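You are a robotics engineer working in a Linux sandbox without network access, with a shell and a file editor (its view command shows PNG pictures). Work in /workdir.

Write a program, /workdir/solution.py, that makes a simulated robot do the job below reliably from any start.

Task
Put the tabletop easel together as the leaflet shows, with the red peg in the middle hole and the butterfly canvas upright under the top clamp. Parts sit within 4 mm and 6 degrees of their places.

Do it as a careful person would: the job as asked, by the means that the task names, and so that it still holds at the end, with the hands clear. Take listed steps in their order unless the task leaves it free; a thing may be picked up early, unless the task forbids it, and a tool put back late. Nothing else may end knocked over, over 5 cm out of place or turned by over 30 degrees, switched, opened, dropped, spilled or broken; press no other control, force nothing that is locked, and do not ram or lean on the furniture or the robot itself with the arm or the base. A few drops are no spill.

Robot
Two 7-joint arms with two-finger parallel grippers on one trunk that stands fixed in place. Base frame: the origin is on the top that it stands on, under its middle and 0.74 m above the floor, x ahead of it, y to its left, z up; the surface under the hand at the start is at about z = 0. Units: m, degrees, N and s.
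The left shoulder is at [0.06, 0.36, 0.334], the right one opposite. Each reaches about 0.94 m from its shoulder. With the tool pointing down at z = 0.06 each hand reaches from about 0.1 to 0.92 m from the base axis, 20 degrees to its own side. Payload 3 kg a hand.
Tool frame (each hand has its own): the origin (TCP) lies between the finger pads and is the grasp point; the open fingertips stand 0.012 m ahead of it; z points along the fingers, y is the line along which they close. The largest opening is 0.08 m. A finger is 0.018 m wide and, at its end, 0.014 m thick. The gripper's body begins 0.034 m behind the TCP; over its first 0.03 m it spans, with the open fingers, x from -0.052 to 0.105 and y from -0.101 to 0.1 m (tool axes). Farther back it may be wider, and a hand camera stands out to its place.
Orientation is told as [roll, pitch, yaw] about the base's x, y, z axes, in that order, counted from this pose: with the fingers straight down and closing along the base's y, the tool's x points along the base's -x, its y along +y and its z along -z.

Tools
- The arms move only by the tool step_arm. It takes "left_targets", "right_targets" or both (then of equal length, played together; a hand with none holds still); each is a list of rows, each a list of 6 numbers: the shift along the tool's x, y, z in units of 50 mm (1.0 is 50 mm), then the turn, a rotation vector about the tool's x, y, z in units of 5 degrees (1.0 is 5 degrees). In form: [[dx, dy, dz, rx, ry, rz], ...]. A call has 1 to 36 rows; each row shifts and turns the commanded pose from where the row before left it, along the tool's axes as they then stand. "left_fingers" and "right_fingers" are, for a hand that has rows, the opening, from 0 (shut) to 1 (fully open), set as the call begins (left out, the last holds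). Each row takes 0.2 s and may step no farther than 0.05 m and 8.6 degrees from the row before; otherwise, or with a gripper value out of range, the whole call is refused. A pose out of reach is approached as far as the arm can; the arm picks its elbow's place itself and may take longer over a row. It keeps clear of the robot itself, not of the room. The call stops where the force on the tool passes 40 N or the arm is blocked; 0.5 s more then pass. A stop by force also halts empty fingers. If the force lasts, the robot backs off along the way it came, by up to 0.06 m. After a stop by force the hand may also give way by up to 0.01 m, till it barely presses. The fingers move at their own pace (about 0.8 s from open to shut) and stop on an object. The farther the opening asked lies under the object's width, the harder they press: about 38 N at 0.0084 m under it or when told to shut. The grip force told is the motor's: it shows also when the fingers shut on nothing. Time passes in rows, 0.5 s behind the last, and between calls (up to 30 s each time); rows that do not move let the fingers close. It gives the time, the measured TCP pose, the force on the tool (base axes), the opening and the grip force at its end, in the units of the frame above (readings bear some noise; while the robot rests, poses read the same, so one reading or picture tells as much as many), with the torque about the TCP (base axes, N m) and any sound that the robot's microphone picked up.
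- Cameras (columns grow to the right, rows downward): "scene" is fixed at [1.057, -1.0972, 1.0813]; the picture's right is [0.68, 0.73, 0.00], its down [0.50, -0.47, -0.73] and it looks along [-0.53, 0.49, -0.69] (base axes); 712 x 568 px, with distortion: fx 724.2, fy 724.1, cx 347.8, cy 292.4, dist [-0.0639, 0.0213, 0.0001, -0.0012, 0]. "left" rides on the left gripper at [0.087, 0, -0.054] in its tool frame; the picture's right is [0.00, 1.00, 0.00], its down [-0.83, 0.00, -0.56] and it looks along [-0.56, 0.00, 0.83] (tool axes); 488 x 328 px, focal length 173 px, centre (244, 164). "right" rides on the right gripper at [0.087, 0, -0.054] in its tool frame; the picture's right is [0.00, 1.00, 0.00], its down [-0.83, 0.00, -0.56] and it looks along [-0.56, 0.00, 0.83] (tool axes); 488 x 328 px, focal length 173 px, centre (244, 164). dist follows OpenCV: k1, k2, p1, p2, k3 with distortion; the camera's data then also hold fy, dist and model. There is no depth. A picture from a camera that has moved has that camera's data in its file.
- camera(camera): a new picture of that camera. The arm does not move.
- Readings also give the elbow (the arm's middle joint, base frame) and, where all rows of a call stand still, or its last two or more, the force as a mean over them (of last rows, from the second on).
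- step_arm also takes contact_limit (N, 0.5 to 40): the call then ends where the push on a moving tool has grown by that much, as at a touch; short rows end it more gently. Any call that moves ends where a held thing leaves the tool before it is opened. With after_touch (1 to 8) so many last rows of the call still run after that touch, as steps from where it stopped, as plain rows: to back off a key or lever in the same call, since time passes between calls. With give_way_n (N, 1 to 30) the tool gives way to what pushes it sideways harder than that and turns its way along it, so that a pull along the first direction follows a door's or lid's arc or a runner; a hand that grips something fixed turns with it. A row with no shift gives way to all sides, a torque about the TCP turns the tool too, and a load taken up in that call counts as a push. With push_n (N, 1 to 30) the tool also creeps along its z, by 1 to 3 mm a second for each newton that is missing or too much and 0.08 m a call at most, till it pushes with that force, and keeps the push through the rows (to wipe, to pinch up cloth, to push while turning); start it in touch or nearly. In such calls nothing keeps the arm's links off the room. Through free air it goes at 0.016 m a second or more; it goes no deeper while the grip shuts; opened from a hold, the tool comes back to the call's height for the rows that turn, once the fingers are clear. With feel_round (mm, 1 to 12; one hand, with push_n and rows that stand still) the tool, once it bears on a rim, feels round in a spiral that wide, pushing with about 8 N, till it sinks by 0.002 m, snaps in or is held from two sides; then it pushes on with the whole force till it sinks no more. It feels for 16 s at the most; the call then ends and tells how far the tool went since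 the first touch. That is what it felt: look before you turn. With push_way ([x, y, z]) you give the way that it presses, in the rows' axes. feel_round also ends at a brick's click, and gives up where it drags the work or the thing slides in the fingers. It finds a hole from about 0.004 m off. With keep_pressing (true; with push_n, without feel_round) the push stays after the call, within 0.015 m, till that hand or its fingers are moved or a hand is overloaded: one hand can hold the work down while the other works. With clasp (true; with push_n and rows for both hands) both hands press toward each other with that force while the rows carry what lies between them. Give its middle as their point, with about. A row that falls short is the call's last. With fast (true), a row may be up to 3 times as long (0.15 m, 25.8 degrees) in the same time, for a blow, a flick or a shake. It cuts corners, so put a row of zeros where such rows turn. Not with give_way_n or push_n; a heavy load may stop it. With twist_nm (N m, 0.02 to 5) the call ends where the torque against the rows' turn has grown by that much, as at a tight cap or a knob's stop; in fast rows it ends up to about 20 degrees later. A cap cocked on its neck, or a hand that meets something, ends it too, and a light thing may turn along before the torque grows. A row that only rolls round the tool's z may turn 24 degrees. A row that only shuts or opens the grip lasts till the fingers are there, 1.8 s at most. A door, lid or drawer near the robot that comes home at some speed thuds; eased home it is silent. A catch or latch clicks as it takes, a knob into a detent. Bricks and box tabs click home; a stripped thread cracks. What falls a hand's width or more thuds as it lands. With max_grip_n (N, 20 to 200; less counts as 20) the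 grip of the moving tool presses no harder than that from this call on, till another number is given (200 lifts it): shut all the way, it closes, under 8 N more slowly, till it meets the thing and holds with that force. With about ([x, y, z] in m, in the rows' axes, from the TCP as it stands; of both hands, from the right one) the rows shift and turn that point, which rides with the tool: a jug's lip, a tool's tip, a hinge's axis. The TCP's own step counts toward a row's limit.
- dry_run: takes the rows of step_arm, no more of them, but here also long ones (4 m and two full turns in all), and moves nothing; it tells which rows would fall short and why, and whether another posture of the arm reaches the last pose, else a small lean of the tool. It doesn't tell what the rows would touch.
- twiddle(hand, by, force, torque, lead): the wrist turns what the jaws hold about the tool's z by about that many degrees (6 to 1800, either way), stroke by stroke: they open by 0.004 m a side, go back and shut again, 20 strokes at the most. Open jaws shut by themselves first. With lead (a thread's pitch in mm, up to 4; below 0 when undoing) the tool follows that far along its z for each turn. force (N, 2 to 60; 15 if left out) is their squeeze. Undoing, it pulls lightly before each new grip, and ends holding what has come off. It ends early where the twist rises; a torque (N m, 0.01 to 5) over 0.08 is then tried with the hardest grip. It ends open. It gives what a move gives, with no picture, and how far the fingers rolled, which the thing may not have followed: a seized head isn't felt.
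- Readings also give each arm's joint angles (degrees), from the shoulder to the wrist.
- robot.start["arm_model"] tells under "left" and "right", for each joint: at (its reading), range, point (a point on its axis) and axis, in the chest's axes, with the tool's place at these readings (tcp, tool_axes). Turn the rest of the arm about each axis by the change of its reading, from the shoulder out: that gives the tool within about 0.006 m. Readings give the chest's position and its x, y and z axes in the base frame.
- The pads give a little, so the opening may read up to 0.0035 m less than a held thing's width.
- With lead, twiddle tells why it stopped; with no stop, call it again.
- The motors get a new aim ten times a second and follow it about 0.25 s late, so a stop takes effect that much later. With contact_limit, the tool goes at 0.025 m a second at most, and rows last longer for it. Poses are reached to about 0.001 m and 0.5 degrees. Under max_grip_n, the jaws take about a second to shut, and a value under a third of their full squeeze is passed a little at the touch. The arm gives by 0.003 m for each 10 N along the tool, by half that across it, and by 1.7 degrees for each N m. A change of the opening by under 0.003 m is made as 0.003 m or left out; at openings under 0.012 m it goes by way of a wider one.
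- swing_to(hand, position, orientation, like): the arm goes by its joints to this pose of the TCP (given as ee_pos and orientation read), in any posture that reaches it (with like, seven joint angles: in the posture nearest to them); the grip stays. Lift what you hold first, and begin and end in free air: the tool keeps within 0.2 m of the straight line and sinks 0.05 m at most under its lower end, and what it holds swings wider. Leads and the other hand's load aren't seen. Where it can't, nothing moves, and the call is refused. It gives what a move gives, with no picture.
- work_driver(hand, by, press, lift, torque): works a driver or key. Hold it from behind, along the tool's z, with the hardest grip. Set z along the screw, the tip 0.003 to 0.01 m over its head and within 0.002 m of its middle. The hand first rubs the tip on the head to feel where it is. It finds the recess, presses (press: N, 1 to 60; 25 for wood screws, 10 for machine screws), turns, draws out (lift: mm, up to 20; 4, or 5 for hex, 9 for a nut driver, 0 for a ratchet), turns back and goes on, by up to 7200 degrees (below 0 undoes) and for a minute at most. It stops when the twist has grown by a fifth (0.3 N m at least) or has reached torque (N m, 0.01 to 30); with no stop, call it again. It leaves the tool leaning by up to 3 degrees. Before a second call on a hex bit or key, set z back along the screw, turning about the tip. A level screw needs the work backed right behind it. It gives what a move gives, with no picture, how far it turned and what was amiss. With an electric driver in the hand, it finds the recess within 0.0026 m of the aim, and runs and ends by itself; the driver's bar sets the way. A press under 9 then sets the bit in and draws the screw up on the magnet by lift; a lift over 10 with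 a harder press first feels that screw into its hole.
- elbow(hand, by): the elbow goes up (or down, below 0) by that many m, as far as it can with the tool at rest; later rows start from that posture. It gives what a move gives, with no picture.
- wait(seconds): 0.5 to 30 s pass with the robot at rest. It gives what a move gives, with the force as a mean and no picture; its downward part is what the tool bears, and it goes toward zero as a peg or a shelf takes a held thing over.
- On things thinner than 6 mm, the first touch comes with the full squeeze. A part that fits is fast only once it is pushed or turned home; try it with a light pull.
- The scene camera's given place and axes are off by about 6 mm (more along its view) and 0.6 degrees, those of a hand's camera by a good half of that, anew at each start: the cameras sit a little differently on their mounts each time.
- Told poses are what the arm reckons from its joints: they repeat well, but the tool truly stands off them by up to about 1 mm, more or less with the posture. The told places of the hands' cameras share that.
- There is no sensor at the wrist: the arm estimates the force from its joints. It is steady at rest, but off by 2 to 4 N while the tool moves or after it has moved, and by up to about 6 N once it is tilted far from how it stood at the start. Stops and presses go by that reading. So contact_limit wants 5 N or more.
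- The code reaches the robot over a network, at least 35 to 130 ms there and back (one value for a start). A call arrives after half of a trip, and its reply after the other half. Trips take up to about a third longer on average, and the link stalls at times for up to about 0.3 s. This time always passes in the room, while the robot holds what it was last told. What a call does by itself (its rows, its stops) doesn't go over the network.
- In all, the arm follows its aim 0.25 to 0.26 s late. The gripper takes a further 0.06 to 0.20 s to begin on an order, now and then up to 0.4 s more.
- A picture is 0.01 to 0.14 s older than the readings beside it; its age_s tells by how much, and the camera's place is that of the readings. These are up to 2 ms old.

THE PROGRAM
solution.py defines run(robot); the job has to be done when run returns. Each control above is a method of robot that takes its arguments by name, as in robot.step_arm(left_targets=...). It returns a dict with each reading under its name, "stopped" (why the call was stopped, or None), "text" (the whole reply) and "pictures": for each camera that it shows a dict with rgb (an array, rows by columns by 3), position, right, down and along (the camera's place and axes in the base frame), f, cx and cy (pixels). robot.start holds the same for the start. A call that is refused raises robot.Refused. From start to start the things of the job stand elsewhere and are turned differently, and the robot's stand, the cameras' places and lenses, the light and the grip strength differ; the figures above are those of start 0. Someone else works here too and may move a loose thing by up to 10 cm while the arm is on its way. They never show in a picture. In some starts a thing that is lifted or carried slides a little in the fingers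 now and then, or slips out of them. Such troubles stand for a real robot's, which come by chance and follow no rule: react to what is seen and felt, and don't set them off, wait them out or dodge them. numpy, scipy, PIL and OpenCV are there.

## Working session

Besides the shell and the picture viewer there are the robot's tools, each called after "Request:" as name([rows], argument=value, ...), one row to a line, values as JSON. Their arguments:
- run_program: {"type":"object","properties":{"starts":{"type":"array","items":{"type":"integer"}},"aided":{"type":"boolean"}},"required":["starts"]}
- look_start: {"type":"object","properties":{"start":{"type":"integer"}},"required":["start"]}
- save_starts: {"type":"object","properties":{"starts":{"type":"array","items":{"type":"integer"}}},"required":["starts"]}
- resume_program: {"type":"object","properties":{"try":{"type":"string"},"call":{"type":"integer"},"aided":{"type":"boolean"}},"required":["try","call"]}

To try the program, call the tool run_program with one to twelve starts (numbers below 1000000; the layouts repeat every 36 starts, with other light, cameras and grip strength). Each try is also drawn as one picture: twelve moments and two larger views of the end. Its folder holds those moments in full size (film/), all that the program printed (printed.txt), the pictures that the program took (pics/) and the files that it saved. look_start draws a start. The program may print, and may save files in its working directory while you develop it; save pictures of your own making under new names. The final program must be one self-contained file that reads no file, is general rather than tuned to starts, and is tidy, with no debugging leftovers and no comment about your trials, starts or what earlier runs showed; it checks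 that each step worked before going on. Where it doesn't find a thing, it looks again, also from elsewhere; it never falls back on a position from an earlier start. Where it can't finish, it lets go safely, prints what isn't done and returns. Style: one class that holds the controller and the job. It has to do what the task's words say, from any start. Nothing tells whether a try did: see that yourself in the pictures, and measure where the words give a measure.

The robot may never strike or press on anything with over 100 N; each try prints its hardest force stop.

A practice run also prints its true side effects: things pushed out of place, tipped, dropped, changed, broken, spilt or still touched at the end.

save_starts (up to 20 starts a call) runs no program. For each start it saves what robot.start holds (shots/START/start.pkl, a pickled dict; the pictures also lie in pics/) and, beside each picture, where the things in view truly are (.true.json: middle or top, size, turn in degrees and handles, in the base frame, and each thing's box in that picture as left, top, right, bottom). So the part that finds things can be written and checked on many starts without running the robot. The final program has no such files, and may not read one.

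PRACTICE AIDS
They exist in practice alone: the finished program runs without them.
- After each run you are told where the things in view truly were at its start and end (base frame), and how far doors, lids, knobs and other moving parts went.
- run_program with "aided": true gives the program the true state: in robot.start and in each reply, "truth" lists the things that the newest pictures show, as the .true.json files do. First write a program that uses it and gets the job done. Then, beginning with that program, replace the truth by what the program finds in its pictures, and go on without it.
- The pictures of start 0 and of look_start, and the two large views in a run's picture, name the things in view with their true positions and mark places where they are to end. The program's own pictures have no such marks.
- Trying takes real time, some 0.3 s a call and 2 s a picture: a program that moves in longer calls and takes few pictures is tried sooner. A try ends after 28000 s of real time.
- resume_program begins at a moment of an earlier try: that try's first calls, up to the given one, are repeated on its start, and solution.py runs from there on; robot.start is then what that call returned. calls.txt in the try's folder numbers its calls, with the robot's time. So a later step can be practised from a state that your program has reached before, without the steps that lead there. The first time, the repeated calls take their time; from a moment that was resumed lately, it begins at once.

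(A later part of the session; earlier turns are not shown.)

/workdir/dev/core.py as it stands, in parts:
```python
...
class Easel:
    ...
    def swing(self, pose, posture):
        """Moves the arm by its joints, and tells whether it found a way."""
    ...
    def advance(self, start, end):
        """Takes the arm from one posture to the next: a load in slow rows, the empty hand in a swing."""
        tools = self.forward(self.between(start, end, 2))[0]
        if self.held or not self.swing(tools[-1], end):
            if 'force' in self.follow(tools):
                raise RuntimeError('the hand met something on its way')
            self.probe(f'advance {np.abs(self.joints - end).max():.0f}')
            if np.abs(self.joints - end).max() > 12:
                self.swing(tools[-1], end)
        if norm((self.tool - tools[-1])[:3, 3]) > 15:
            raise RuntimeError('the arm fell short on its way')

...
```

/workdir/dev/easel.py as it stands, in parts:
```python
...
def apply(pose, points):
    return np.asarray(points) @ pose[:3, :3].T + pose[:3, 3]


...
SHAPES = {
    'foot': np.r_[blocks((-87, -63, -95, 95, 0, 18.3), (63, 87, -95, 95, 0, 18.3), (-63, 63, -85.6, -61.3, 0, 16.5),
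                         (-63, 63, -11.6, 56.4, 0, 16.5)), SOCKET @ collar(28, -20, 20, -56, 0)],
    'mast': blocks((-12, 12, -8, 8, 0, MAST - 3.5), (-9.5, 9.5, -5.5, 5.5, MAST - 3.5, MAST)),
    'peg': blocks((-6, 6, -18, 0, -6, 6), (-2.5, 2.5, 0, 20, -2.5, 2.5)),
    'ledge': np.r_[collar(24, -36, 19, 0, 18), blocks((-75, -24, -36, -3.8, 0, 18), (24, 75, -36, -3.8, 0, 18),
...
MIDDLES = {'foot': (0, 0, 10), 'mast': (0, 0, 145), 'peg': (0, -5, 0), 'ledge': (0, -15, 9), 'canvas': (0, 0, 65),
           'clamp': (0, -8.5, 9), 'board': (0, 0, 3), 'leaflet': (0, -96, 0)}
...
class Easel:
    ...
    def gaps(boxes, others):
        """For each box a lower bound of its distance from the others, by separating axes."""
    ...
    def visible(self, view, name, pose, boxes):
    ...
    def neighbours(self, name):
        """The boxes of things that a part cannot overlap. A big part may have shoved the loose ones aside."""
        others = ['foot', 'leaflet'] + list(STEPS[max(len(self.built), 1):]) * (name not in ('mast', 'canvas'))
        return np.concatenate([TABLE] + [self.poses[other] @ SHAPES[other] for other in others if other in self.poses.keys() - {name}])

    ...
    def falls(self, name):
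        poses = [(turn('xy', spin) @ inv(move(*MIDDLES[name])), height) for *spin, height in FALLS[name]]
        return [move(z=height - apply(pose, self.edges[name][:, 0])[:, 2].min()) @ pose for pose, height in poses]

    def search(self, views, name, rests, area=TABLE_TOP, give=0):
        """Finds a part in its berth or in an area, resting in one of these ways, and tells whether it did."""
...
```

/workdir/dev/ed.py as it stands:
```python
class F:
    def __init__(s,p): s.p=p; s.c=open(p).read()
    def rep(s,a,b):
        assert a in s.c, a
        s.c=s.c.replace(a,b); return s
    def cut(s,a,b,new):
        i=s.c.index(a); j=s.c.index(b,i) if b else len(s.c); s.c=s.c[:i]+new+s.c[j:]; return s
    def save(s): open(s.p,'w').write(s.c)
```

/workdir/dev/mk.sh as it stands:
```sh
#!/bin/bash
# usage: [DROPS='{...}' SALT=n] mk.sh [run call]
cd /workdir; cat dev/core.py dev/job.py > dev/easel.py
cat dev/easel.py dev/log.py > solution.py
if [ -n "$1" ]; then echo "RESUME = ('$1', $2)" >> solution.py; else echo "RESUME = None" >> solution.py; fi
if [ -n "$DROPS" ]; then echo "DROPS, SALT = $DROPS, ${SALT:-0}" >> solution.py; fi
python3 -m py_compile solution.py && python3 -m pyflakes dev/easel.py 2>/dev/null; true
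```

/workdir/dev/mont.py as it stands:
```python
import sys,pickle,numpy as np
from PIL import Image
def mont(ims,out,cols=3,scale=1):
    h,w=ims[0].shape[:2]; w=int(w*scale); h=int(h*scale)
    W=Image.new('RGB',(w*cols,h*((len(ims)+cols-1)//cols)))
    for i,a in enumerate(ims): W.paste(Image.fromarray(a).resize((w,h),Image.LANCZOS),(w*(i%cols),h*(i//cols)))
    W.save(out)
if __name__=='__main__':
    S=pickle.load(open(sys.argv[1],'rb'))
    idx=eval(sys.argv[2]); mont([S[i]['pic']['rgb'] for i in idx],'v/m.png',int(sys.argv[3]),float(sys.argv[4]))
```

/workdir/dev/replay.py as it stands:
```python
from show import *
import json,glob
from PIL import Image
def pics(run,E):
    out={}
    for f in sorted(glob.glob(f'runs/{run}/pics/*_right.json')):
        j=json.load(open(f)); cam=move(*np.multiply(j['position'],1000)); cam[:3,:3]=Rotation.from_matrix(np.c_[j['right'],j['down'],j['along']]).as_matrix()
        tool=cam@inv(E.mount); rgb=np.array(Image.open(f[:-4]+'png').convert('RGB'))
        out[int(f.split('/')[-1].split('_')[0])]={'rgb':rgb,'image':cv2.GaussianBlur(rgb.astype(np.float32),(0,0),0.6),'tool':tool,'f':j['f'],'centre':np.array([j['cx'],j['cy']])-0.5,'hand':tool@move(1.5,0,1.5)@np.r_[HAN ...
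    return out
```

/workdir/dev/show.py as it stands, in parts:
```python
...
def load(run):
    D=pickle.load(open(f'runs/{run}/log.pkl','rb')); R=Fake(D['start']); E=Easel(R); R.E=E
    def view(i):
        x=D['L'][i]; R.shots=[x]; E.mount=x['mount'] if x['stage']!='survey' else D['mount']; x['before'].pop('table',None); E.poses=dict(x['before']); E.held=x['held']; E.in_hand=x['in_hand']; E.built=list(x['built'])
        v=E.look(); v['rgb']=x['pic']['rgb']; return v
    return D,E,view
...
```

```bash
cd /workdir; sed -n 128,340p runs/055_start116/notes.txt | sed -E 's/ +/ /g; s/\[ /[/g' | cut -c1-220 | grep -vE "fit v|found" | head -150
```

```text
[105 pick_up ledge] BEGIN
[105 find ledge] BEGIN
[116 pick_up ledge] grip plan_placing 1
[116 pick_up ledge] grip plan_parking [-49. -20. 15. 180. 0. -12.] [0. 0. 0.] 32.2 54.2 [-15. 7. 36. 164. 137. -17. -31.] 6
[121 take ledge] slide err [0.4 -0.1 0. -0.1 0. 0.1] F [0.9, 0.8, 1.0] w 54.6 q [33 7 -18 160 160 -15 -59] 
[123 take ledge] slide err [0.4 0.2 0.1 0. -0.1 -0.2] F [0.9, 1.2, 2.5] w 54.6 q [32 16 -16 159 160 -9 -58] 
[125 take ledge] slide err [-0.2 -0.2 -0.1 0.1 -0. -0.2] F [0.6, -0.1, 1.6] w 54.6 q [34 21 -14 159 151 -4 -44] 
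[128 take ledge] slide err [-0.1 0.3 -0.3 0. -0.1 -0.1] F [-0.5, -1.2, -0.2] w 31.6 q [18 7 -2 161 154 -16 -52] 
[128 park ledge] grip plan_placing [-74. -20. 20. 174. 0. 47.] [0. 0. 0.] 32.2 54.2 [61. 9. 7. 151. 128. 13. 31.] 2
[129 park ledge] slide err [1.8 -0.3 15. 0.1 0.2 0.2] F [-1.5, 0.3, -0.8] w 31.6 q [17 -11 -6 160 165 -33 -70] 
[129 park ledge] route ledge [20.72, 0.11] [[264, -368, 170], [292, -353, 137], [302, -41, 136], [206, 58, 144], [234, 20, 44]] 14.6
[130 park ledge] PROBE advance 8
[130 park ledge] TROUBLE the arm fell short on its way
[130 start] PROBE entry
[131 put ledge] BEGIN
[131 put ledge] TROUBLE the ledge cannot reach its place as it is held
[131 start] PROBE entry
[132 put_back] route ledge [3.19, 0.0] [[292, -353, 121], [289, -340, 133], [290, -344, 154], [289, -351, 161], [300, -353, 180]] 7.3
[133 put_back] PROBE advance 6
[134 put_back] PROBE advance 8
[135 put_back] PROBE advance 11
[136 put_back] PROBE advance 9
[137 put_back] slide err [0. 0.2 1.5 -0. -0.1 0. ] F [-0.1, 0.3, 0.7] w 31.6 q [24 8 -10 160 159 -16 -59] 
[138 put_back] slide err [-0.5 0.3 1.5 -0. -0.1 0. ] F [-1.3, -0.5, 1.5] w 31.6 q [27 17 -8 160 145 -8 -39] 
[139 put_back] STOP row 11 : the force on the tool changed by as much as was asked; the commanded pose now [0.3, 0.0, 2.0] w 31.6 21.8 at [265. -369. 22.] t 320.9
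[139 put_back] slide err [-1. 0.4 0.1 -0.1 -0.1 0. ] F [0.3, 0.0, 2.0] w 31.6 q [32 21 -12 159 145 -4 -37] STOPPED
[140 put_back] slide err [-0.6 -0.2 -1. -0.1 -0. 0. ] F [0.2, 1.6, 5.2] w 31.6 q [33 21 -12 159 145 -4 -37] 
[142 put_back] slide err [-0.1 -0.1 0.1 -0.1 -0.1 -0. ] F [-0.2, 0.7, 0.5] w 45.7 q [11 8 6 161 151 -16 -49] 
[144 start] slide err [-0.1 -0.5 0.4 -0. -0.1 0. ] F [-0.6, -0.1, 0.7] w 59.7 q [6 -4 5 160 165 -27 -69] 
[144 pick_up ledge] BEGIN
[144 pick_up ledge] grip plan_placing 1
[144 pick_up ledge] grip plan_parking [-49. -20. 15. 180. 0. -12.] [0. 0. 0.] 32.2 54.2 [-17. 8. 36. 163. 139. -18. -34.] 6
[146 take ledge] slide err [2.2 0.2 16.4 -0. -0. 0. ] F [0.5, -1.0, -0.2] w 53.7 q [20 -10 -9 160 164 -33 -68] 
[148 take ledge] slide err [0.3 -0.1 0.2 -0.1 0.1 -0. ] F [0.3, 1.2, 0.3] w 53.7 q [32 8 -20 159 164 -16 -65] 
[150 take ledge] slide err [-0. 0.2 -0.1 0.1 0.1 0.1] F [-0.7, 0.1, 1.9] w 53.7 q [29 15 -11 160 150 -9 -45] 
[152 take ledge] slide err [0.6 0.3 -0.2 0.2 -0. -0.1] F [-0.1, -0.3, 1.5] w 53.7 q [33 21 -14 159 150 -4 -43] 
[155 take ledge] slide err [-0.1 -0.2 -0. -0.1 -0. 0. ] F [-0.5, 0.3, 0.0] w 31.6 q [17 7 -2 161 153 -15 -51] 
[155 park ledge] grip plan_placing [56. -20. 17. -0. -135. -0.] [0. 0. 0.] 32.2 54.2 [20. 33. 24. 119. 19. 66. 32.] 1
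[156 park ledge] slide err [1.6 -0.1 15.6 -0.1 -0. 0. ] F [-0.4, -0.5, -0.8] w 31.6 q [16 -11 -5 160 165 -32 -70] 
[156 park ledge] route ledge [16.77, 0.0] [[264, -368, 169], [327, -298, 109], [341, -184, 139], [303, -10, 114], [234, 20, 44]] 12.9
[157 park ledge] PROBE advance 4
[157 park ledge] TROUBLE the arm fell short on its way
[157 start] PROBE entry
[158 put ledge] BEGIN
[158 put ledge] TROUBLE the ledge cannot reach its place as it is held
[158 start] PROBE entry
[159 put_back] route ledge [3.74, 0.0] [[326, -299, 93], [328, -313, 111], [307, -338, 149], [306, -349, 157], [300, -353, 181]] 7.3
[160 put_back] PROBE advance 4
[161 put_back] PROBE advance 7
[162 put_back] PROBE advance 12
[163 put_back] PROBE advance 8
[164 put_back] slide err [0.2 -0.1 1.8 -0.1 -0. -0.1] F [1.1, -0.1, 0.8] w 31.6 q [25 8 -11 160 159 -15 -59] 
[165 put_back] slide err [0.3 0.3 1.7 -0.1 0.1 -0.1] F [0.4, 0.7, 0.2] w 31.6 q [28 17 -9 160 148 -8 -42] 
[166 put_back] STOP row 11 : the force on the tool changed by as much as was asked; the commanded pose now [1.6, 0.9, 0.4] w 31.6 21.8 at [264. -368. 22.] t 395.1
[166 put_back] slide err [-0.8 -0.4 0.1 -0.1 -0. -0.1] F [1.6, 0.9, 0.4] w 31.6 q [34 21 -12 160 144 -4 -36] STOPPED
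[167 put_back] slide err [-0.7 -0.3 -1. -0.1 -0. 0. ] F [0.6, -0.2, 3.6] w 31.6 q [34 21 -13 160 145 -4 -36] 
[169 put_back] slide err [-0.2 -0.3 -0.1 -0.1 -0. 0. ] F [0.2, 0.8, -2.1] w 45.7 q [10 7 6 161 151 -16 -49] 
[171 start] slide err [-0.1 0.1 -0.1 -0.1 -0. -0.1] F [-0.7, -0.3, 0.1] w 59.7 q [8 -5 3 160 165 -27 -69] 
[171 pick_up ledge] BEGIN
[171 pick_up ledge] grip plan_placing 1
[171 pick_up ledge] grip plan_parking [-49. -20. 15. 180. 0. -12.] [0. 0. 0.] 32.2 44.2 [-16. 8. 36. 163. 139. -17. -34.] 6
[173 take ledge] slide err [2. 0.2 15.2 -0.2 -0. -0. ] F [1.0, 0.0, -0.7] w 43.7 q [21 -10 -10 160 164 -33 -68] 
[175 take ledge] slide err [-0.1 0. 0.2 -0.1 -0. 0. ] F [0.2, 0.6, -0.4] w 43.7 q [30 8 -17 160 161 -15 -62] 
[177 take ledge] slide err [0.2 -0.5 0.3 0. 0.2 0. ] F [0.4, -1.5, 1.6] w 43.7 q [29 15 -10 161 147 -8 -41] 
[179 take ledge] slide err [0.1 -0.5 0.3 0. 0.2 -0. ] F [0.0, -1.1, 1.9] w 43.7 q [35 21 -15 160 148 -3 -40] 
[182 take ledge] slide err [-0.1 0.1 0.1 -0. -0.2 -0. ] F [1.3, -1.1, -0.4] w 31.6 q [19 7 -2 162 151 -15 -48] 
[182 park ledge] grip plan_placing [-62. -20. 17. 166. 0. 69.] [0. 0. 0.] 32.2 54.2 [39. 23. 13. 132. 33. 61. 26.] 0
[183 park ledge] slide err [2.9 -0.2 21.7 0.1 0.1 0. ] F [-0.4, -0.3, -0.9] w 31.6 q [15 -11 -4 160 165 -33 -70] 
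[183 park ledge] route ledge [18.92, 0.0] [[263, -369, 170], [332, -374, 121], [337, -148, 171], [342, -95, 104], [234, 20, 43]] 15.1
[184 park ledge] PROBE advance 9
[184 park ledge] TROUBLE the arm fell short on its way
[184 start] PROBE entry
[185 put ledge] BEGIN
[185 put ledge] TROUBLE the ledge cannot reach its place as it is held
[185 start] PROBE entry
[186 put_back] route ledge [4.65, 0.0] [[332, -374, 100], [329, -386, 117], [308, -387, 142], [305, -374, 169], [298, -354, 180]] 7.1
[187 put_back] PROBE advance 8
[187 put_back] TROUBLE the arm fell short on its way
[187 start] PROBE entry
[188 put ledge] BEGIN
[188 put ledge] TROUBLE the ledge cannot reach its place as it is held
[188 start] PROBE entry
[189 put_back] route ledge [4.57, 0.0] [[329, -386, 102], [307, -368, 111], [296, -349, 110], [293, -350, 135], [298, -354, 180]] 8.0
[190 put_back] PROBE advance 7
[191 put_back] PROBE advance 5
[192 put_back] PROBE advance 9
[193 put_back] PROBE advance 6
[194 put_back] slide err [0.2 0.1 1.5 -0.1 0.2 -0.1] F [-0.1, 0.5, -0.2] w 31.6 q [26 8 -13 160 161 -15 -62] 
[195 put_back] slide err [-0. 0.5 0.8 -0.1 -0.1 0.1] F [-0.3, 0.2, 0.8] w 31.6 q [29 17 -10 160 148 -8 -43] 
[196 put_back] STOP row 11 : the force on the tool changed by as much as was asked; the commanded pose now [0.7, 0.6, 0.7] w 31.6 21.9 at [264. -369. 22.] t 486.4
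[196 put_back] slide err [-0.4 -0.1 0.1 -0.1 -0.1 -0. ] F [0.7, 0.6, 0.7] w 31.6 q [34 21 -13 159 146 -4 -38] STOPPED
[197 put_back] slide err [-0.5 -0. -1.1 -0.2 -0. 0. ] F [0.0, 1.6, 6.9] w 31.6 q [34 21 -14 159 146 -4 -38] 
[199 put_back] slide err [-0.4 -0.2 0.2 -0.1 -0.1 -0.1] F [0.6, -0.5, -0.4] w 45.7 q [13 7 4 161 151 -16 -49] 
[201 start] slide err [0. 0.1 0. -0.1 -0.1 -0.1] F [0.7, 0.9, 0.1] w 59.7 q [6 -5 5 160 165 -27 -69] 
[201 pick_up ledge] BEGIN
[201 pick_up ledge] grip plan_placing 1
[201 pick_up ledge] grip plan_parking [-49. -20. 15. 180. 0. -12.] [0. 0. 0.] 32.2 54.2 [-16. 8. 36. 164. 138. -17. -33.] 5
[203 take ledge] slide err [2.6 0. 21.4 -0. -0. -0. ] F [-0.3, 0.3, -0.8] w 53.7 q [15 -10 -5 160 165 -33 -70] 
[205 take ledge] slide err [0.2 0.1 0.1 -0. 0.2 -0.1] F [0.3, 0.3, 1.0] w 53.7 q [30 8 -18 160 162 -15 -64] 
[207 take ledge] slide err [-0.3 -0.5 -0. 0.1 0. 0.1] F [-0.1, 0.6, 0.3] w 53.7 q [29 15 -10 161 146 -8 -40] 
[209 take ledge] slide err [-0.3 -0.4 -0.1 0.1 -0.2 -0. ] F [-0.2, 0.8, 2.0] w 53.7 q [36 21 -15 160 147 -3 -39] 
[212 take ledge] slide err [-0.2 -0.5 0. 0. -0.2 -0.1] F [0.4, -0.4, -1.1] w 31.6 q [15 7 1 162 151 -16 -49] 
[212 park ledge] grip plan_placing [-74. -20. 20. 174. 0. 47.] [0. 0. 0.] 32.2 54.2 [58. 9. 9. 151. 129. 13. 30.] 2
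[213 park ledge] slide err [1.4 -0.3 14.5 -0.4 0. -0.1] F [0.0, -0.6, -1.5] w 31.6 q [15 -11 -5 161 164 -32 -69] 
[213 park ledge] route ledge [17.13, 0.03] [[263, -371, 171], [316, -348, 199], [279, -93, 201], [184, 86, 100], [234, 20, 44]] 14.3
[214 park ledge] PROBE advance 8
[215 park ledge] PROBE advance 19
[217 park ledge] PROBE advance 10
[218 park ledge] PROBE advance 17
[220 park ledge] PROBE advance 14
[222 park ledge] PROBE advance 15
[224 park ledge] STOP row 17 : the force on the tool changed by as much as was asked; the commanded pose now [-0.2, -0.5, 1.8] w 31.6 22.3 at [234. 21. 16.] t 576.7
[224 park ledge] slide err [1.4 -0.2 -0.2 0. 0.1 -0.2] F [-0.2, -0.5, 1.8] w 31.6 q [28 28 30 143 -45 26 -171] STOPPED
[225 park ledge] STOP row 3 : the force on the tool changed by as much as was asked; the commanded pose now l [-0.2, -0.3, 1.7] w 31.6 22.3 at [234. 21. 16.] t 577.9
[225 park ledge] slide err [1.3 -0.2 -0.2 0. 0.1 -0.1] F [-0.2, -0.3, 1.7] w 31.6 q [28 28 31 143 -45 26 -171] STOPPED
[227 park ledge] slide err [-0.6 -0.2 0. 0. 0.1 -0. ] F [1.0, 1.3, 1.1] w 45.7 q [19 17 43 147 -31 31 -181] 
[227 find ledge] BEGIN
[228 find ledge] route None [3.41, 0.02] [[233, 20, 76], [234, 54, 152], [288, 44, 139], [210, 93, 271], [360, 65, 255]] 2.7
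[235 find ledge] route None [1.72, 0.0] [[362, 64, 254], [282, 76, 325], [305, 106, 276], [393, -38, 308], [426, -25, 255]] 1.9
[244 find ledge] route None [1.44, 0.0] [[403, 69, 225], [361, 104, 273], [291, 54, 258], [360, 35, 246], [402, 73, 254]] 1.7
[249 find ledge] route None [1.2, 0.0] [[402, 72, 254], [343, 79, 285], [457, -119, 244], [390, -133, 240], [277, 73, 134]] 1.6
[254 pick_up ledge] grip plan_placing [-74. -20. 20. 174. 0. 47.] [0. 0. 0.] 32.2 54.2 [60. 10. 7. 150. 129. 13. 30.] 2
[259 take ledge] slide err [0.2 0.2 0.1 0.2 -0. 0.1] F [0.9, 0.4, 1.3] w 53.7 q [58 17 8 147 140 15 16] 
[261 take ledge] slide err [0.1 -0.1 0.3 -0.2 -0. -0.1] F [1.8, 0.5, 0.8] w 53.7 q [60 22 5 145 144 17 11] 
[264 take ledge] slide err [0.1 0.2 0.1 -0.1 -0. -0. ] F [0.3, -0.2, -0.9] w 31.6 q [55 10 12 149 132 11 27] 
[264 put ledge] BEGIN
[264 put ledge] route ledge [17.58, 0.0] [[234, -3, 81], [299, 5, 149], [338, -117, 130], [316, -503, 191], [348, -661, 365]] 11.8
[265 put ledge] PROBE advance 5
[266 put ledge] PROBE advance 9
[267 put ledge] PROBE advance 13
[269 put ledge] PROBE advance 6
[270 put ledge] PROBE advance 12
[271 put ledge] PROBE advance 16
[273 measure_load] PROBE load 0.82 0.83
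[273 measure_load] PROBE slid [-0.1 -0.4 0.1 0.1 -0. 0. ] 0.82
[274 put ledge] slide err [-0.3 -0. -0. 0. 0. 0.1] F [0.6, 1.2, 0.8] w 31.6 q [-28 6 -18 108 -16 92 -57] 
[275 put ledge] slide err [0. -0.1 -0.5 0.1 -0.1 -0.1] F [0.6, 0.6, 1.2] w 31.6 q [-27 6 -18 110 -16 90 -56] 
[275 put ledge] PROBE lower 185.5 [-0.4 0.4 186. ] False
[276 put ledge] slide err [-0.3 0.2 -0.1 0.1 -0.1 -0.1] F [1.1, 1.0, 0.2] w 31.6 q [-27 6 -18 111 -16 90 -56] 
[276 put ledge] PROBE lower 181.5 [-0.6 -0. 181.3] False
[277 put ledge] STOP row 36 : the force on the tool changed by as much as was asked; the commanded pose now [3.0, 1.9, -0.6] w 31.6 22.0 at [354. -706. 159.] t 703.8
[277 put ledge] slide err [0.9 0.6 0.1 0.2 -0.3 -0.1] F [3.0, 1.9, -0.6] w 31.6 q [-31 14 -13 126 -15 68 -49] STOPPED
[277 put ledge] PROBE lower 5 [0.7 -0.3 13.2] True
[278 put ledge] STOP row 2 : the force on the tool changed by as much as was asked; the commanded pose now l [3.9, 1.0, 0.5] w 31.6 22.0 at [354. -705. 157.] t 704.8
[278 put ledge] slide err [1.2 0.6 0.2 0.3 -0.4 -0.2] F [3.9, 1.0, 0.5] w 31.6 q [-31 14 -13 126 -15 67 -49] STOPPED
[278 put ledge] PROBE lower 5 [0.9 -0.2 11. ] True
[279 put ledge] slide err [1.5 0.3 0.5 -0. 0.2 -0.2] F [1.3, 2.3, -0.9] w 31.6 q [-32 14 -13 127 -14 66 -51] 
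[280 put ledge] slide err [0.9 0.4 0.3 -0. 0.4 -0.1] F [2.6, 1.9, 1.3] w 31.6 q [-31 14 -13 127 -14 66 -50] 
[280 put ledge] PROBE lower 5 [1.5 -0.4 5.9] False
[281 put ledge] STOP row 10 : the force on the tool changed by as much as was asked; the commanded pose now [1.3, 0.7, 1.1] w 31.6 22.0 at [353. -703. 145.] t 709.7
```

```bash
cd /workdir; cat > /tmp/e1.py <<'P'
import sys; sys.path.insert(0,'dev')
from ed import F
F('dev/core.py').rep("""            if np.abs(self.joints - end).max() > 12:
                self.swing(tools[-1], end)
""","""            if np.abs(self.joints - end).max() > 12 or norm((self.tool - tools[-1])[:3, 3]) > 8:
                self.swing(tools[-1], end)
""").save()
P
python3 /tmp/e1.py; dev/mk.sh 055_start116 105; tail -2 solution.py
```

```text
        print('built', len(E.built), 'cpu', round(time.process_time() - E.t0))
RESUME = ('055_start116', 105)
```

Request:
resume_program(try="055_start116", call=105, aided=true)

```text
start 116: the program ran to its end; ended at 420 s after 89 calls; force stops 0; side effects: none; picture: runs/056_start116/film.png
truly, at the start (base frame, m): easel foot middle [0.282, -0.556, 0.035], turned 135.0 degrees; easel mast middle [0.225, -0.236, 0.021], turned -177.0 degrees; ledge peg middle [0.287, -0.113, 0.015], turned 93.0 degrees; canvas ledge middle [0.308, -0.312, 0.019], turned 93.0 degrees; butterfly canvas middle [0.156, -0.18, 0.071], turned 93.0 degrees; top clamp middle [0.298, -0.18, 0.02], turned 93.0 degrees; easel parts board middle [0.24, -0.236, 0.01], turned 93.0 degrees
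truly, at the end (base frame, m): easel foot middle [0.278, -0.69, 0.035], turned -170.0 degrees; easel mast middle [0.287, -0.741, 0.169], turned -170.0 degrees; ledge peg middle [0.284, -0.722, 0.114], turned -161.0 degrees; butterfly canvas middle [0.156, -0.18, 0.071], turned 93.0 degrees; top clamp middle [0.298, -0.18, 0.02], turned 93.0 degrees; easel parts board middle [0.24, -0.236, 0.01], turned 93.0 degrees
Stopped: the ledge is not to be found. Not in place: ledge, canvas, clamp.
built 3 cpu 58
```

```bash
cd /workdir; sed -E 's/ +/ /g; s/\[ /[/g' runs/056_start116/notes.txt | cut -c1-200 | head -60; grep -n "truly\|ledge" runs/055_start116/*.txt | grep -v notes | head
```

```text
[105 pick_up ledge] BEGIN
[105 find ledge] BEGIN
[111 search] refit v [0, 1] 0.79 ledge [0. -0. 0. -0.1 -0. 0. ]
[111 search] refit v [0, 1] 0.79 ledge [0. 0. 0. -0. 0.1 0. ]
[111 search] refit v [0, 1] 0.78 ledge [-0. 0. -0. 0.2 0. -0. ]
[111 search] refit v [0, 1] 0.51 ledge [-0.5 1.6 -1.2 1.3 0.2 -0.4]
[111 search] PROBE found 0.79
[116 search] refit v [2, 3] 0.80 ledge [-0. -0. -0. 0. -0. -0.]
[116 search] refit v [2, 3] 0.80 ledge [-0. 0. -0. 0. -0. -0.]
[116 search] refit v [2, 3] 0.57 ledge [-0.1 -0. -0.1 0.1 0.2 -0. ]
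[116 search] refit v [2, 3] 0.50 ledge [-0.9 4.1 -1.1 -2.5 -0. 1.5]
[116 search] PROBE found 0.80
[116 pick_up ledge] grip plan_placing 1
[116 pick_up ledge] grip plan_parking [-49. -20. 15. 180. 0. -12.] [0. 0. 0.] 32.2 54.2 [-15. 7. 36. 164. 137. -17. -30.] 6
[121 take ledge] slide err [-0.3 -0.4 0.1 -0. -0.2 -0. ] F [1.2, -0.3, 2.1] w 54.6 q [34 7 -19 161 159 -15 -58] 
[122 take ledge] fit v [4] 0.74 ledge [-0.2 0.1 0.1 0.3 0.1 -0. ]
[122 take ledge] fit v [4] 0.74 ledge [-0. 0. -0. -0. -0. 0.]
[123 take ledge] slide err [-0.3 0.2 -0. -0.1 -0. -0. ] F [-0.4, -0.2, 2.0] w 54.6 q [32 15 -17 159 159 -8 -57] 
[124 take ledge] fit v [4, 5] 0.72 ledge [-0.2 0.1 0.4 0.3 0.4 -0.1]
[124 take ledge] fit v [5] 0.71 ledge [0. -0.1 0. -0. 0. -0. ]
[125 take ledge] slide err [0.1 0. 0.1 0.1 -0.1 -0.1] F [-0.6, 0.0, 1.4] w 54.6 q [34 21 -14 159 151 -4 -44] 
[126 take ledge] fit v [4, 5, 6] 0.68 ledge [-0.2 0.1 0.4 0.3 0.6 -0.1]
[126 take ledge] fit v [6] 0.58 ledge [0. 0. -0. 0. 0.1 0. ]
[128 take ledge] slide err [-0.3 -0.3 0.2 0.1 -0. -0.1] F [0.0, -0.2, 0.0] w 31.6 q [18 7 -2 161 154 -16 -52] 
[128 park ledge] grip plan_placing [-62. -20. 17. 166. 0. 69.] [0. 0. 0.] 32.2 54.2 [39. 23. 12. 131. 33. 61. 26.] 0
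[129 park ledge] slide err [1.6 -0.3 15.4 0. 0.1 0.2] F [-0.7, -1.2, -0.8] w 31.6 q [17 -10 -6 160 165 -33 -70] 
[129 park ledge] route ledge [20.12, 0.04] [[264, -368, 169], [335, -155, 103], [330, 116, 178], [255, 64, 64], [234, 20, 43]] 15.5
[130 park ledge] PROBE advance 7
[132 park ledge] PROBE advance 3
[133 park ledge] PROBE advance 5
[134 park ledge] PROBE advance 15
[136 park ledge] PROBE advance 12
[138 park ledge] PROBE advance 10
[139 park ledge] STOP row 17 : the force on the tool changed by as much as was asked; the commanded pose now [1.3, 0.1, 3.6] w 31.6 22.2 at [234. 20. 16.] t 332.6
[139 park ledge] slide err [0.2 0.4 -0. 0. 0.1 -0.1] F [1.3, 0.1, 3.6] w 31.6 q [83 24 -16 151 -9 3 78] STOPPED
[140 park ledge] STOP row 3 : the force on the tool changed by as much as was asked; the commanded pose now l [0.7, 0.3, 0.3] w 31.6 21.8 at [234. 20. 15.] t 333.8
[140 park ledge] slide err [0.2 0.4 -0. 0.1 0.1 -0.1] F [0.7, 0.3, 0.3] w 31.6 q [83 24 -16 151 -9 3 78] STOPPED
[142 park ledge] slide err [0.6 -0.4 -0.2 0. 0. -0. ] F [0.2, 1.5, -0.5] w 45.7 q [88 12 -21 154 -12 12 79] 
[142 find ledge] BEGIN
[143 find ledge] route None [1.28, 0.0] [[233, 19, 75], [239, 43, 83], [284, 25, 243], [321, 35, 303], [360, 64, 255]] 1.8
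[148 find ledge] route None [1.4, 0.0] [[360, 64, 255], [405, -29, 258], [449, -63, 275], [446, -76, 288], [426, -26, 255]] 1.8
[153 search] refit v [7, 8] 0.75 ledge [0. 0. 0. 0.1 -0. -0. ]
[153 search] refit v [7, 8] 0.75 ledge [0. 0. 0. 0.1 -0. -0. ]
[153 search] refit v [7, 8] 0.79 ledge [-0. 0.9 -1.5 6.7 -2.8 -0.1]
[153 search] refit v [7, 8] 0.68 ledge [-0.2 -0.4 -0.5 -1.2 -0. 0.2]
[153 search] PROBE found 0.79
[158 search] refit v [9, 10] 0.36 ledge [-3.1 0.3 -2.4 3.9 0.9 -4.3]
[158 search] refit v [9, 10] 0.31 ledge [2.6 3.3 6.1 1.7 7.3 -2.1]
[158 search] refit v [9, 10] 0.18 ledge [-0.6 5.9 3.5 -4.2 -14. 6.8]
[158 search] refit v [9, 10] 0.14 ledge [-4.5 -0.4 -2.9 -0. -5.5 0.3]
[158 search] PROBE found 0.36
[166 search] refit v [11, 12, 13] 0.37 ledge [0.1 0.1 -0.1 -9.2 -1.5 -0.6]
[166 search] refit v [11, 12, 13] 0.33 ledge [0. -0.6 0.8 -3.7 0.2 -0.5]
[166 search] refit v [11, 12, 13] 0.33 ledge [-0.5 -2.2 1.8 0.2 -0.1 0. ]
[166 search] refit v [11, 12, 13] 0.32 ledge [1.7 2.7 -2.2 -0.5 -1.1 -1.5]
[166 search] PROBE found 0.37
[174 search] refit v [14, 15, 16] 0.39 ledge [-0.6 8.1 5.8 13.4 -0.5 0.1]
[174 search] refit v [14, 15, 16] 0.24 ledge [0.2 0.5 -3. -1.7 1.1 -0. ]
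[174 search] refit v [14, 15, 16] 0.26 ledge [-2. -1.5 -1.8 -1.6 -0.2 2. ]
[174 search] refit v [14, 15, 16] 0.23 ledge [0.1 -3.1 -1.7 -3.8 -1.2 -2. ]
runs/055_start116/printed.txt:1:Setback: the ledge is not where it was.
runs/055_start116/printed.txt:3:Setback: the ledge cannot reach its place as it is held.
runs/055_start116/printed.txt:5:Setback: the ledge cannot reach its place as it is held.
```

View /workdir/runs/056_start116/film.png

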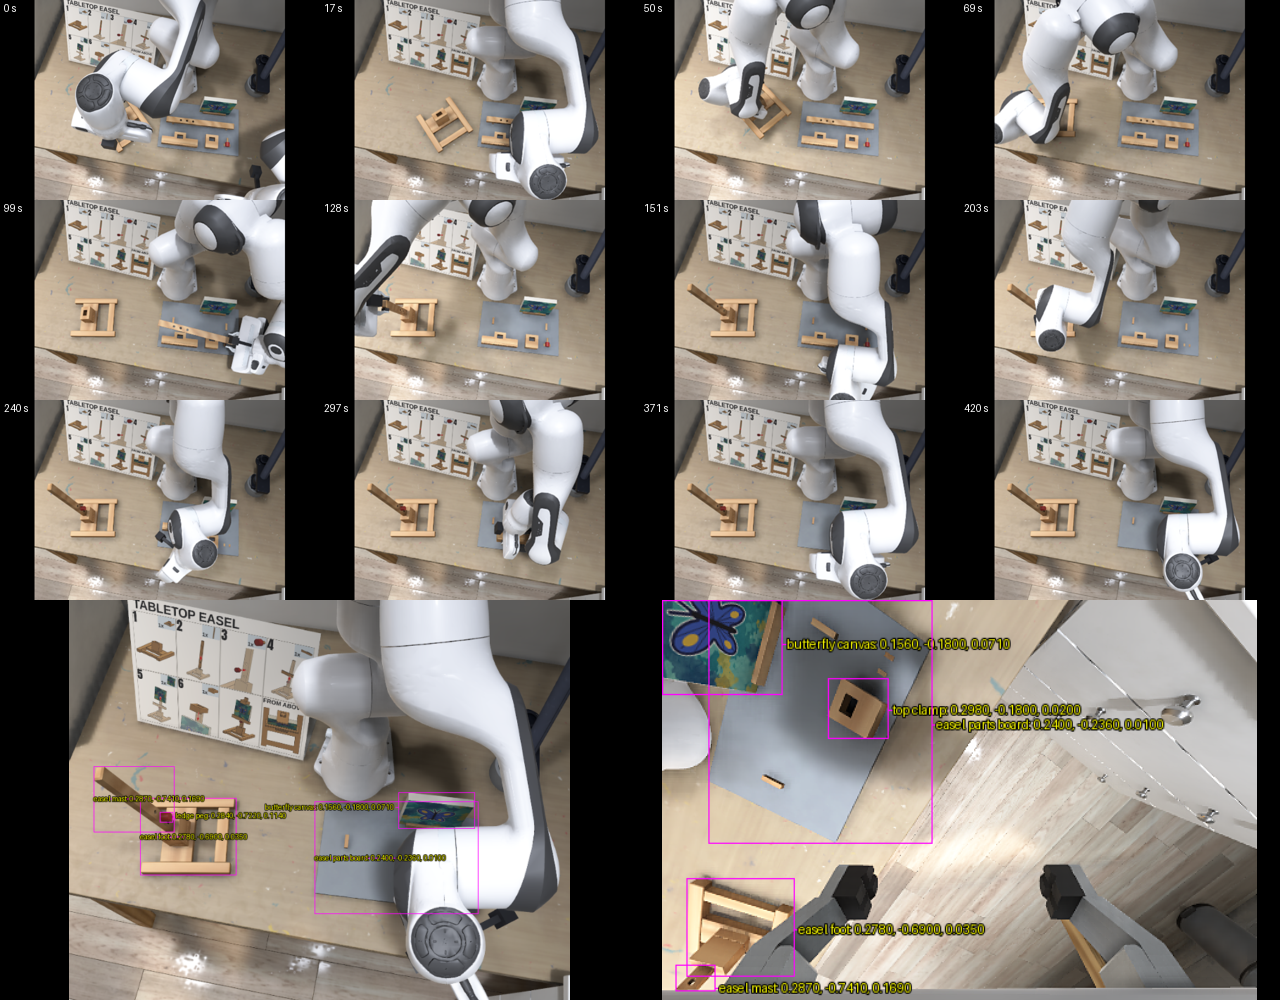

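```bash
cd /workdir; OMP_NUM_THREADS=1 python3 dev/show.py 056_start116 "[7,8,9,10,11,12]" 2 1.3; sed -n 60,100p runs/056_start116/notes.txt | cut -c1-160; cat dev/tr.py | head -30; OMP_NUM_THREADS=1 python3 dev/tr.py 056_start116 ledge | head -30
```

```text
[174 search] refit v [14, 15, 16] 0.23 ledge [ 0.1 -3.1 -1.7 -3.8 -1.2 -2. ]
[174 search] PROBE found 0.28
[174 find ledge] route None [1.44, 0.0] [[424, -555, 245], [420, -566, 245], [442, -533, 283], [441, -551, 287], [414, -620, 255]] 1.7
[192 search] refit v [17, 18, 19, 20, 21, 22] 0.35 ledge [-0.6 -1.2  1.   0.1  0.1  0.1]
[192 search] refit v [17, 18, 19, 20, 21, 22] 0.45 ledge [ -3.1  -4.6 -17.8  -2.   -1.7   0. ]
[192 search] refit v [17, 18, 19, 20, 21, 22] 0.33 ledge [-1.1  3.  -0.6  6.6 -4.   1.2]
[192 search] refit v [17, 18, 19, 20, 21, 22] 0.28 ledge [ 0.4  2.5  0.3 -8.3  1.9 -0.2]
[192 search] PROBE found 0.35
[192 find ledge] TROUBLE the ledge is not to be found
[194 start] slide err [ 0.  -0.1 -0.1  0.  -0.1 -0. ] F [0.8, -1.1, -0.6] w 79.6 q [ 14 -10   6 142  19  54  63] 
import sys,pickle,numpy as np
D=pickle.load(open(f'runs/{sys.argv[1]}/log.pkl','rb')); last={}
for i,x in enumerate(D['L']):
    for t in x['truth'] or []:
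        if any(k in t['name'] for k in sys.argv[2:]):
            v=np.r_[np.multiply(t['centre'],1000),t['yaw']]
            if t['name'] not in last or np.abs(v-last[t['name']]).max()>2: print(i,x['call'],x['stage'],t['name'],v.round()); last[t['name']]=v
0 108 find ledge ledge peg [ 284. -722.  114. -161.]
0 108 find ledge canvas ledge [ 251. -318.   19.   93.]
7 148 find ledge canvas ledge [185.   9.  13. 180.]
```

View /workdir/v/m.png

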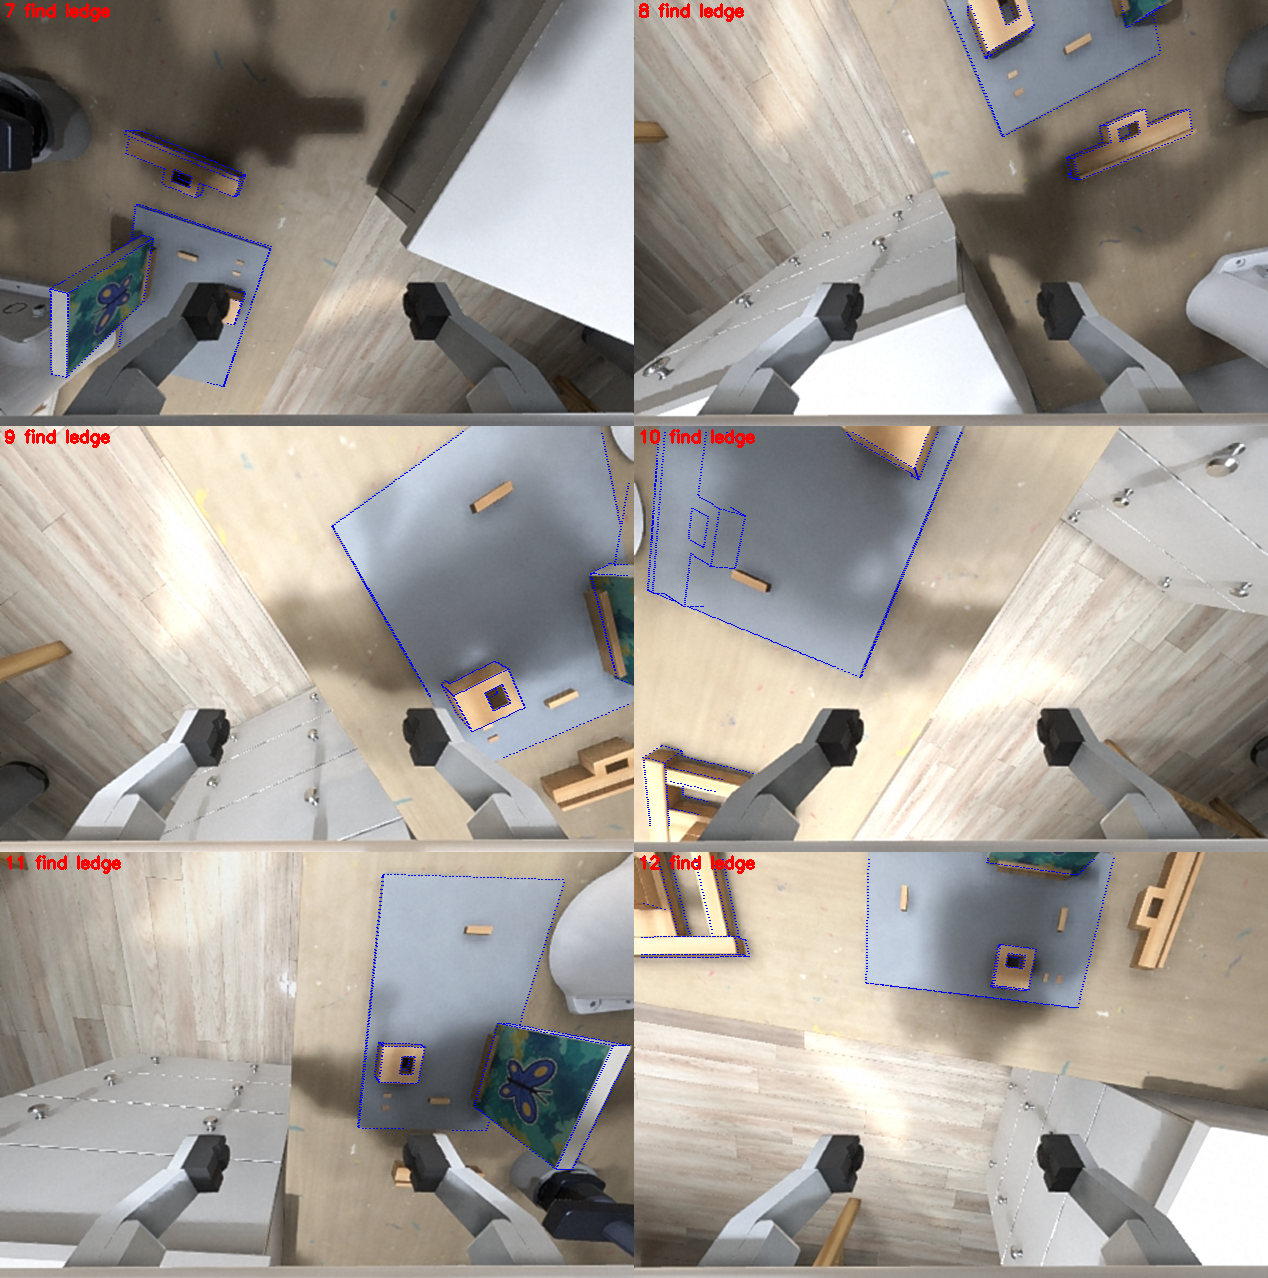

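```bash
cd /workdir; cat dev/show.py; cat dev/t82.py | head -40; cat dev/t76.py
```

```text
from off import *
from mont import mont
def load(run):
    D=pickle.load(open(f'runs/{run}/log.pkl','rb')); R=Fake(D['start']); E=Easel(R); R.E=E
    def view(i):
        x=D['L'][i]; R.shots=[x]; E.mount=x['mount'] if x['stage']!='survey' else D['mount']; x['before'].pop('table',None); E.poses=dict(x['before']); E.held=x['held']; E.in_hand=x['in_hand']; E.built=list(x['built'])
        v=E.look(); v['rgb']=x['pic']['rgb']; return v
    return D,E,view
def draw(E,v,poses,scale=2):
    im=cv2.resize(v['rgb'],None,fx=scale,fy=scale,interpolation=cv2.INTER_CUBIC)
    if not poses: return im
    boxes=np.concatenate([T@SHAPES[n] for n,T in poses.items()])
    for n,T in poses.items():
        e=E.visible(v,n,T,boxes)
        if len(e):
            for u,w in np.round((E.project(v,apply(T,e[:,0]))[0]+.5)*scale-.5).astype(int): im[w:w+1+(scale>2),u:u+2]=(0,0,255)
    return im
if __name__=='__main__':
    D,E,view=load(sys.argv[1]); ims=[]; sc=float(sys.argv[4]); crop=eval(sys.argv[5]) if len(sys.argv)>5 else None
    for i in eval(sys.argv[2]):
        v=view(i); x=D['L'][i]; P={**x['before'],**({x['held']:x['tool']@x['in_hand']} if x['held'] else {}),**x.get('after',{})}; P.pop('leaflet',None)
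        im=draw(E,v,P,sc)
        if crop: im=im[int(crop[2]*sc):int(crop[3]*sc),int(crop[0]*sc):int(crop[1]*sc)]
        im=np.ascontiguousarray(im); cv2.putText(im,f"{i} {x['stage']}",(4,16),0,.55,(255,0,0),2); ims.append(im)
    mont(ims,'v/m.png',int(sys.argv[3]),1)
from show import *
import glob
from multiprocessing import Pool
def job(r):
    try: D,E,view=load(r)
    except Exception: return []
    out=[]; sn=sorted(D['snaps'])
    for i,l in enumerate(D['L']):
        n=l['held']
        if l['stage'].startswith('put ') and n and n!='peg' and n in l.get('after',{}):
            v=view(i); S=D['snaps'][max(c for c in sn if c<l['call'])]; E.pickup=S['pickup']; msg=[]; E.probe=msg.append; t=time.process_time()
            try: E.measure_load(v)
            except RuntimeError: continue
            d=untwist(inv(l['tool'])@E.poses[n]@inv(l['after'][n])@l['tool'])
            if norm(d)>1.5: out.append(f"{r[1:3]}_{r[9:]} {i} {n} d{d} old{err(n,l['after'][n],l['truth'] or [])} new{err(n,E.poses[n],l['truth'] or [])} {msg[:2]} {time.process_time()-t:.0f}s")
            else: out.append('')
        if l['stage'] in('release canvas',) or (l['stage']=='inspect'):
            v=view(i); msg=[]; E.probe=msg.append; E.measure_easel(v); p,seen,e=E.measure_part(v,'canvas')
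            out.append(f"{r[1:3]}_{r[9:]} {i} {l['stage']} {msg} {err('canvas',p,l['truth'] or [])}" if e>0.6 or not seen else '')
    return out
if __name__=='__main__':
    res=sum(Pool(2).map(job,[r[5:] for p in sys.argv[1:] for r in sorted(glob.glob('runs/'+p))]),[]); print(len(res))
    for x in res:
        if x: print(re.sub(' +',' ',x) if 0 else ' '.join(x.split()))
from replay import *
from multiprocessing import Pool
def job(run):
    D,E,view=load(run); m0=E.mount
    ids=[i for i,l in enumerate(D['L']) if l['stage']=='survey'][:6]
    V=[view(i) for i in ids]; truth=sum([D['L'][i]['truth'] or [] for i in ids],[]); E.mount=m0; E.held=None; E.built=[]
    fit=E.fit; log={}
    def f(views,groups,*a,**k):
        p,s=fit(views,groups,*a,**k)
        if len(p)==1:
            n=list(p)[0]; free=E.gaps(p[n]@SHAPES[n],E.neighbours(n)).min()>-5
            r=max(free*s*(0.6+0.4*E.marks(views,n,t)) for t in p[n]@TWINS.get(n,[move()]))
            log.setdefault(n,[]).append((r,apply(p[n],MIDDLES[n])))
        return p,s
    E.fit=f; E.look_round=lambda *a:V; E.survey(0); out=run[4:]
    for n,l in log.items():
        if n not in E.poses: out+=f' {n}:MISSING'; continue
        c=apply(E.poses[n],MIDDLES[n]); best=max(x[0] for x in l); far=max([x for x in l if norm(x[1]-c)>25],key=lambda x:x[0],default=(0,c))
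        e=err(n,E.poses[n],truth)
        out+=f' {n[:3]} {best:.2f}/{far[0]:.2f}'+(f'@{far[1][:2].round()}' if far[0]>best-0.2 else '')+(' ERR' if norm(e[:3])>6 else '')
    return out
if __name__=='__main__':
    runs=[r[5:] for p in sys.argv[1:] for r in sorted(glob.glob('runs/'+p))]
    seen={}
    for r in runs:
        try:
            if pickle.load(open(f'runs/{r}/log.pkl','rb'))['L'][0]['stage']=='survey': seen[r.split('start')[1]]=r
        except Exception: pass
    for o in Pool(2).map(job,list(seen.values())): print(o)
```

```bash
cd /workdir; cat dev/off.py; cat > dev/t83.py <<'P'
from show import *
D,E,view=load('056_start116')
V=[view(i) for i in (7,8)]
fit=E.fit
def f(views,groups,*a,**k):
    p,s=fit(views,groups,*a,**k)
    n=list(p)[0]
    boxes=np.concatenate([T@SHAPES[m] for m,T in {**E.poses,**p}.items() if m!='board'])
    cnt=[len(E.visible(v,n,p[n],boxes)) for v in views]
    if s>0.4: print(round(s,2),apply(p[n],MIDDLES[n]).round(),cnt, round(E.gaps(p[n]@SHAPES[n],E.neighbours(n)).min()))
    return p,s
E.fit=f
E.search(V,'ledge',E.falls('ledge'),give=12)
P
OMP_NUM_THREADS=1 python3 dev/t83.py
```

```text
import sys,pickle,time,json; sys.path.insert(0,'/workdir/dev')
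import easel
from easel import *
np.set_printoptions(suppress=True,linewidth=200,precision=1)
NAMES = {'foot': 'easel foot', 'mast': 'easel mast', 'peg': 'ledge peg', 'ledge': 'canvas ledge', 'canvas': 'butterfly canvas', 'clamp': 'top clamp', 'board': 'easel parts board', 'leaflet': 'easel leaflet'}
MID = {'foot': (0, 0, 35), 'mast': (0, 0, 145), 'peg': (0, 1, 0), 'ledge': (0, -8.5, 12.5), 'canvas': (0, 0, 65), 'clamp': (0, -8.5, 5.5), 'board': (0, 0, 10), 'leaflet': (0, 0, 133)}
def err(name, pose, truth):
    t = [x for x in truth if x['name'] == NAMES[name]]
    if not t: return np.full(4, np.nan)
    yaw = np.degrees(np.arctan2(pose[1, 0], pose[0, 0]))
    return np.r_[apply(pose, np.array(MID[name])) - np.multiply(t[0]['centre'], 1000), (yaw - t[0]['yaw'] + 180) % 360 - 180]
class Fake:
    def __init__(s,start,shots=()): s.start=start; s.shots=list(shots)
    def camera(s,camera):
        x=s.shots.pop(0); s.E.read(x['read']); return dict(pictures={'right':x['pic']})
def surveyed(path):
    D=pickle.load(open(path,'rb')); R=Fake(D['start'],D['shots']); E=Easel(R); R.E=E
    E.travel=lambda *a,**k:None
    look=E.look
    E.survey(); del E.travel
    return E,sum([x['truth'] or [] for x in D['shots']],[])
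if __name__=='__main__':
    out={}
    for s in range(36,48):
        t=time.time(); E,truth=surveyed(f'runs/007_start{s}/survey.pkl')
        print(s,round(time.time()-t,1),*[f'{n[:3]}{err(n,T,truth).round()}' for n,T in E.poses.items()])
        out[s]=E.poses
    pickle.dump(out,open('dev/poses.pkl','wb'))
0.74 [185.  15.  10.] [251, 252] 0
0.74 [185.  15.  10.] [251, 252] 0
0.64 [186.  15.  13.] [211, 215] -3
0.64 [ 116. -314.   26.] [63, 0] 1
0.74 [184.  15.  10.] [250, 252] 0
0.74 [185.  15.  10.] [251, 252] 0
0.74 [185.  15.  10.] [251, 252] 0
0.74 [185.  15.  10.] [251, 252] 0
0.74 [185.  15.  10.] [251, 252] 0
0.75 [185.  15.  10.] [250, 252] 0
0.74 [184.  15.  10.] [250, 252] 0
0.74 [185.  15.  10.] [251, 252] 0
0.74 [184.  15.  10.] [251, 252] 0
0.74 [185.  15.  10.] [251, 252] 0
0.74 [185.  15.  10.] [251, 252] 0
0.75 [185.  15.  10.] [250, 252] 0
0.7 [ 116. -313.   24.] [33, 0] 0
0.64 [ 114. -313.   25.] [24, 0] 1
0.67 [ 115. -312.   23.] [26, 0] 0
0.79 [ 116. -312.   23.] [53, 0] -1
0.63 [ 114. -314.   28.] [28, 0] 2
0.79 [ 116. -313.   24.] [60, 0] 0
0.61 [186.  15.  13.] [211, 215] -3
0.67 [186.  15.  12.] [212, 215] -4
0.67 [186.  15.  12.] [212, 215] -4
0.67 [186.  15.  12.] [212, 215] -4
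0.68 [186.  15.  12.] [212, 215] -4
0.68 [186.  15.  12.] [212, 215] -4
```

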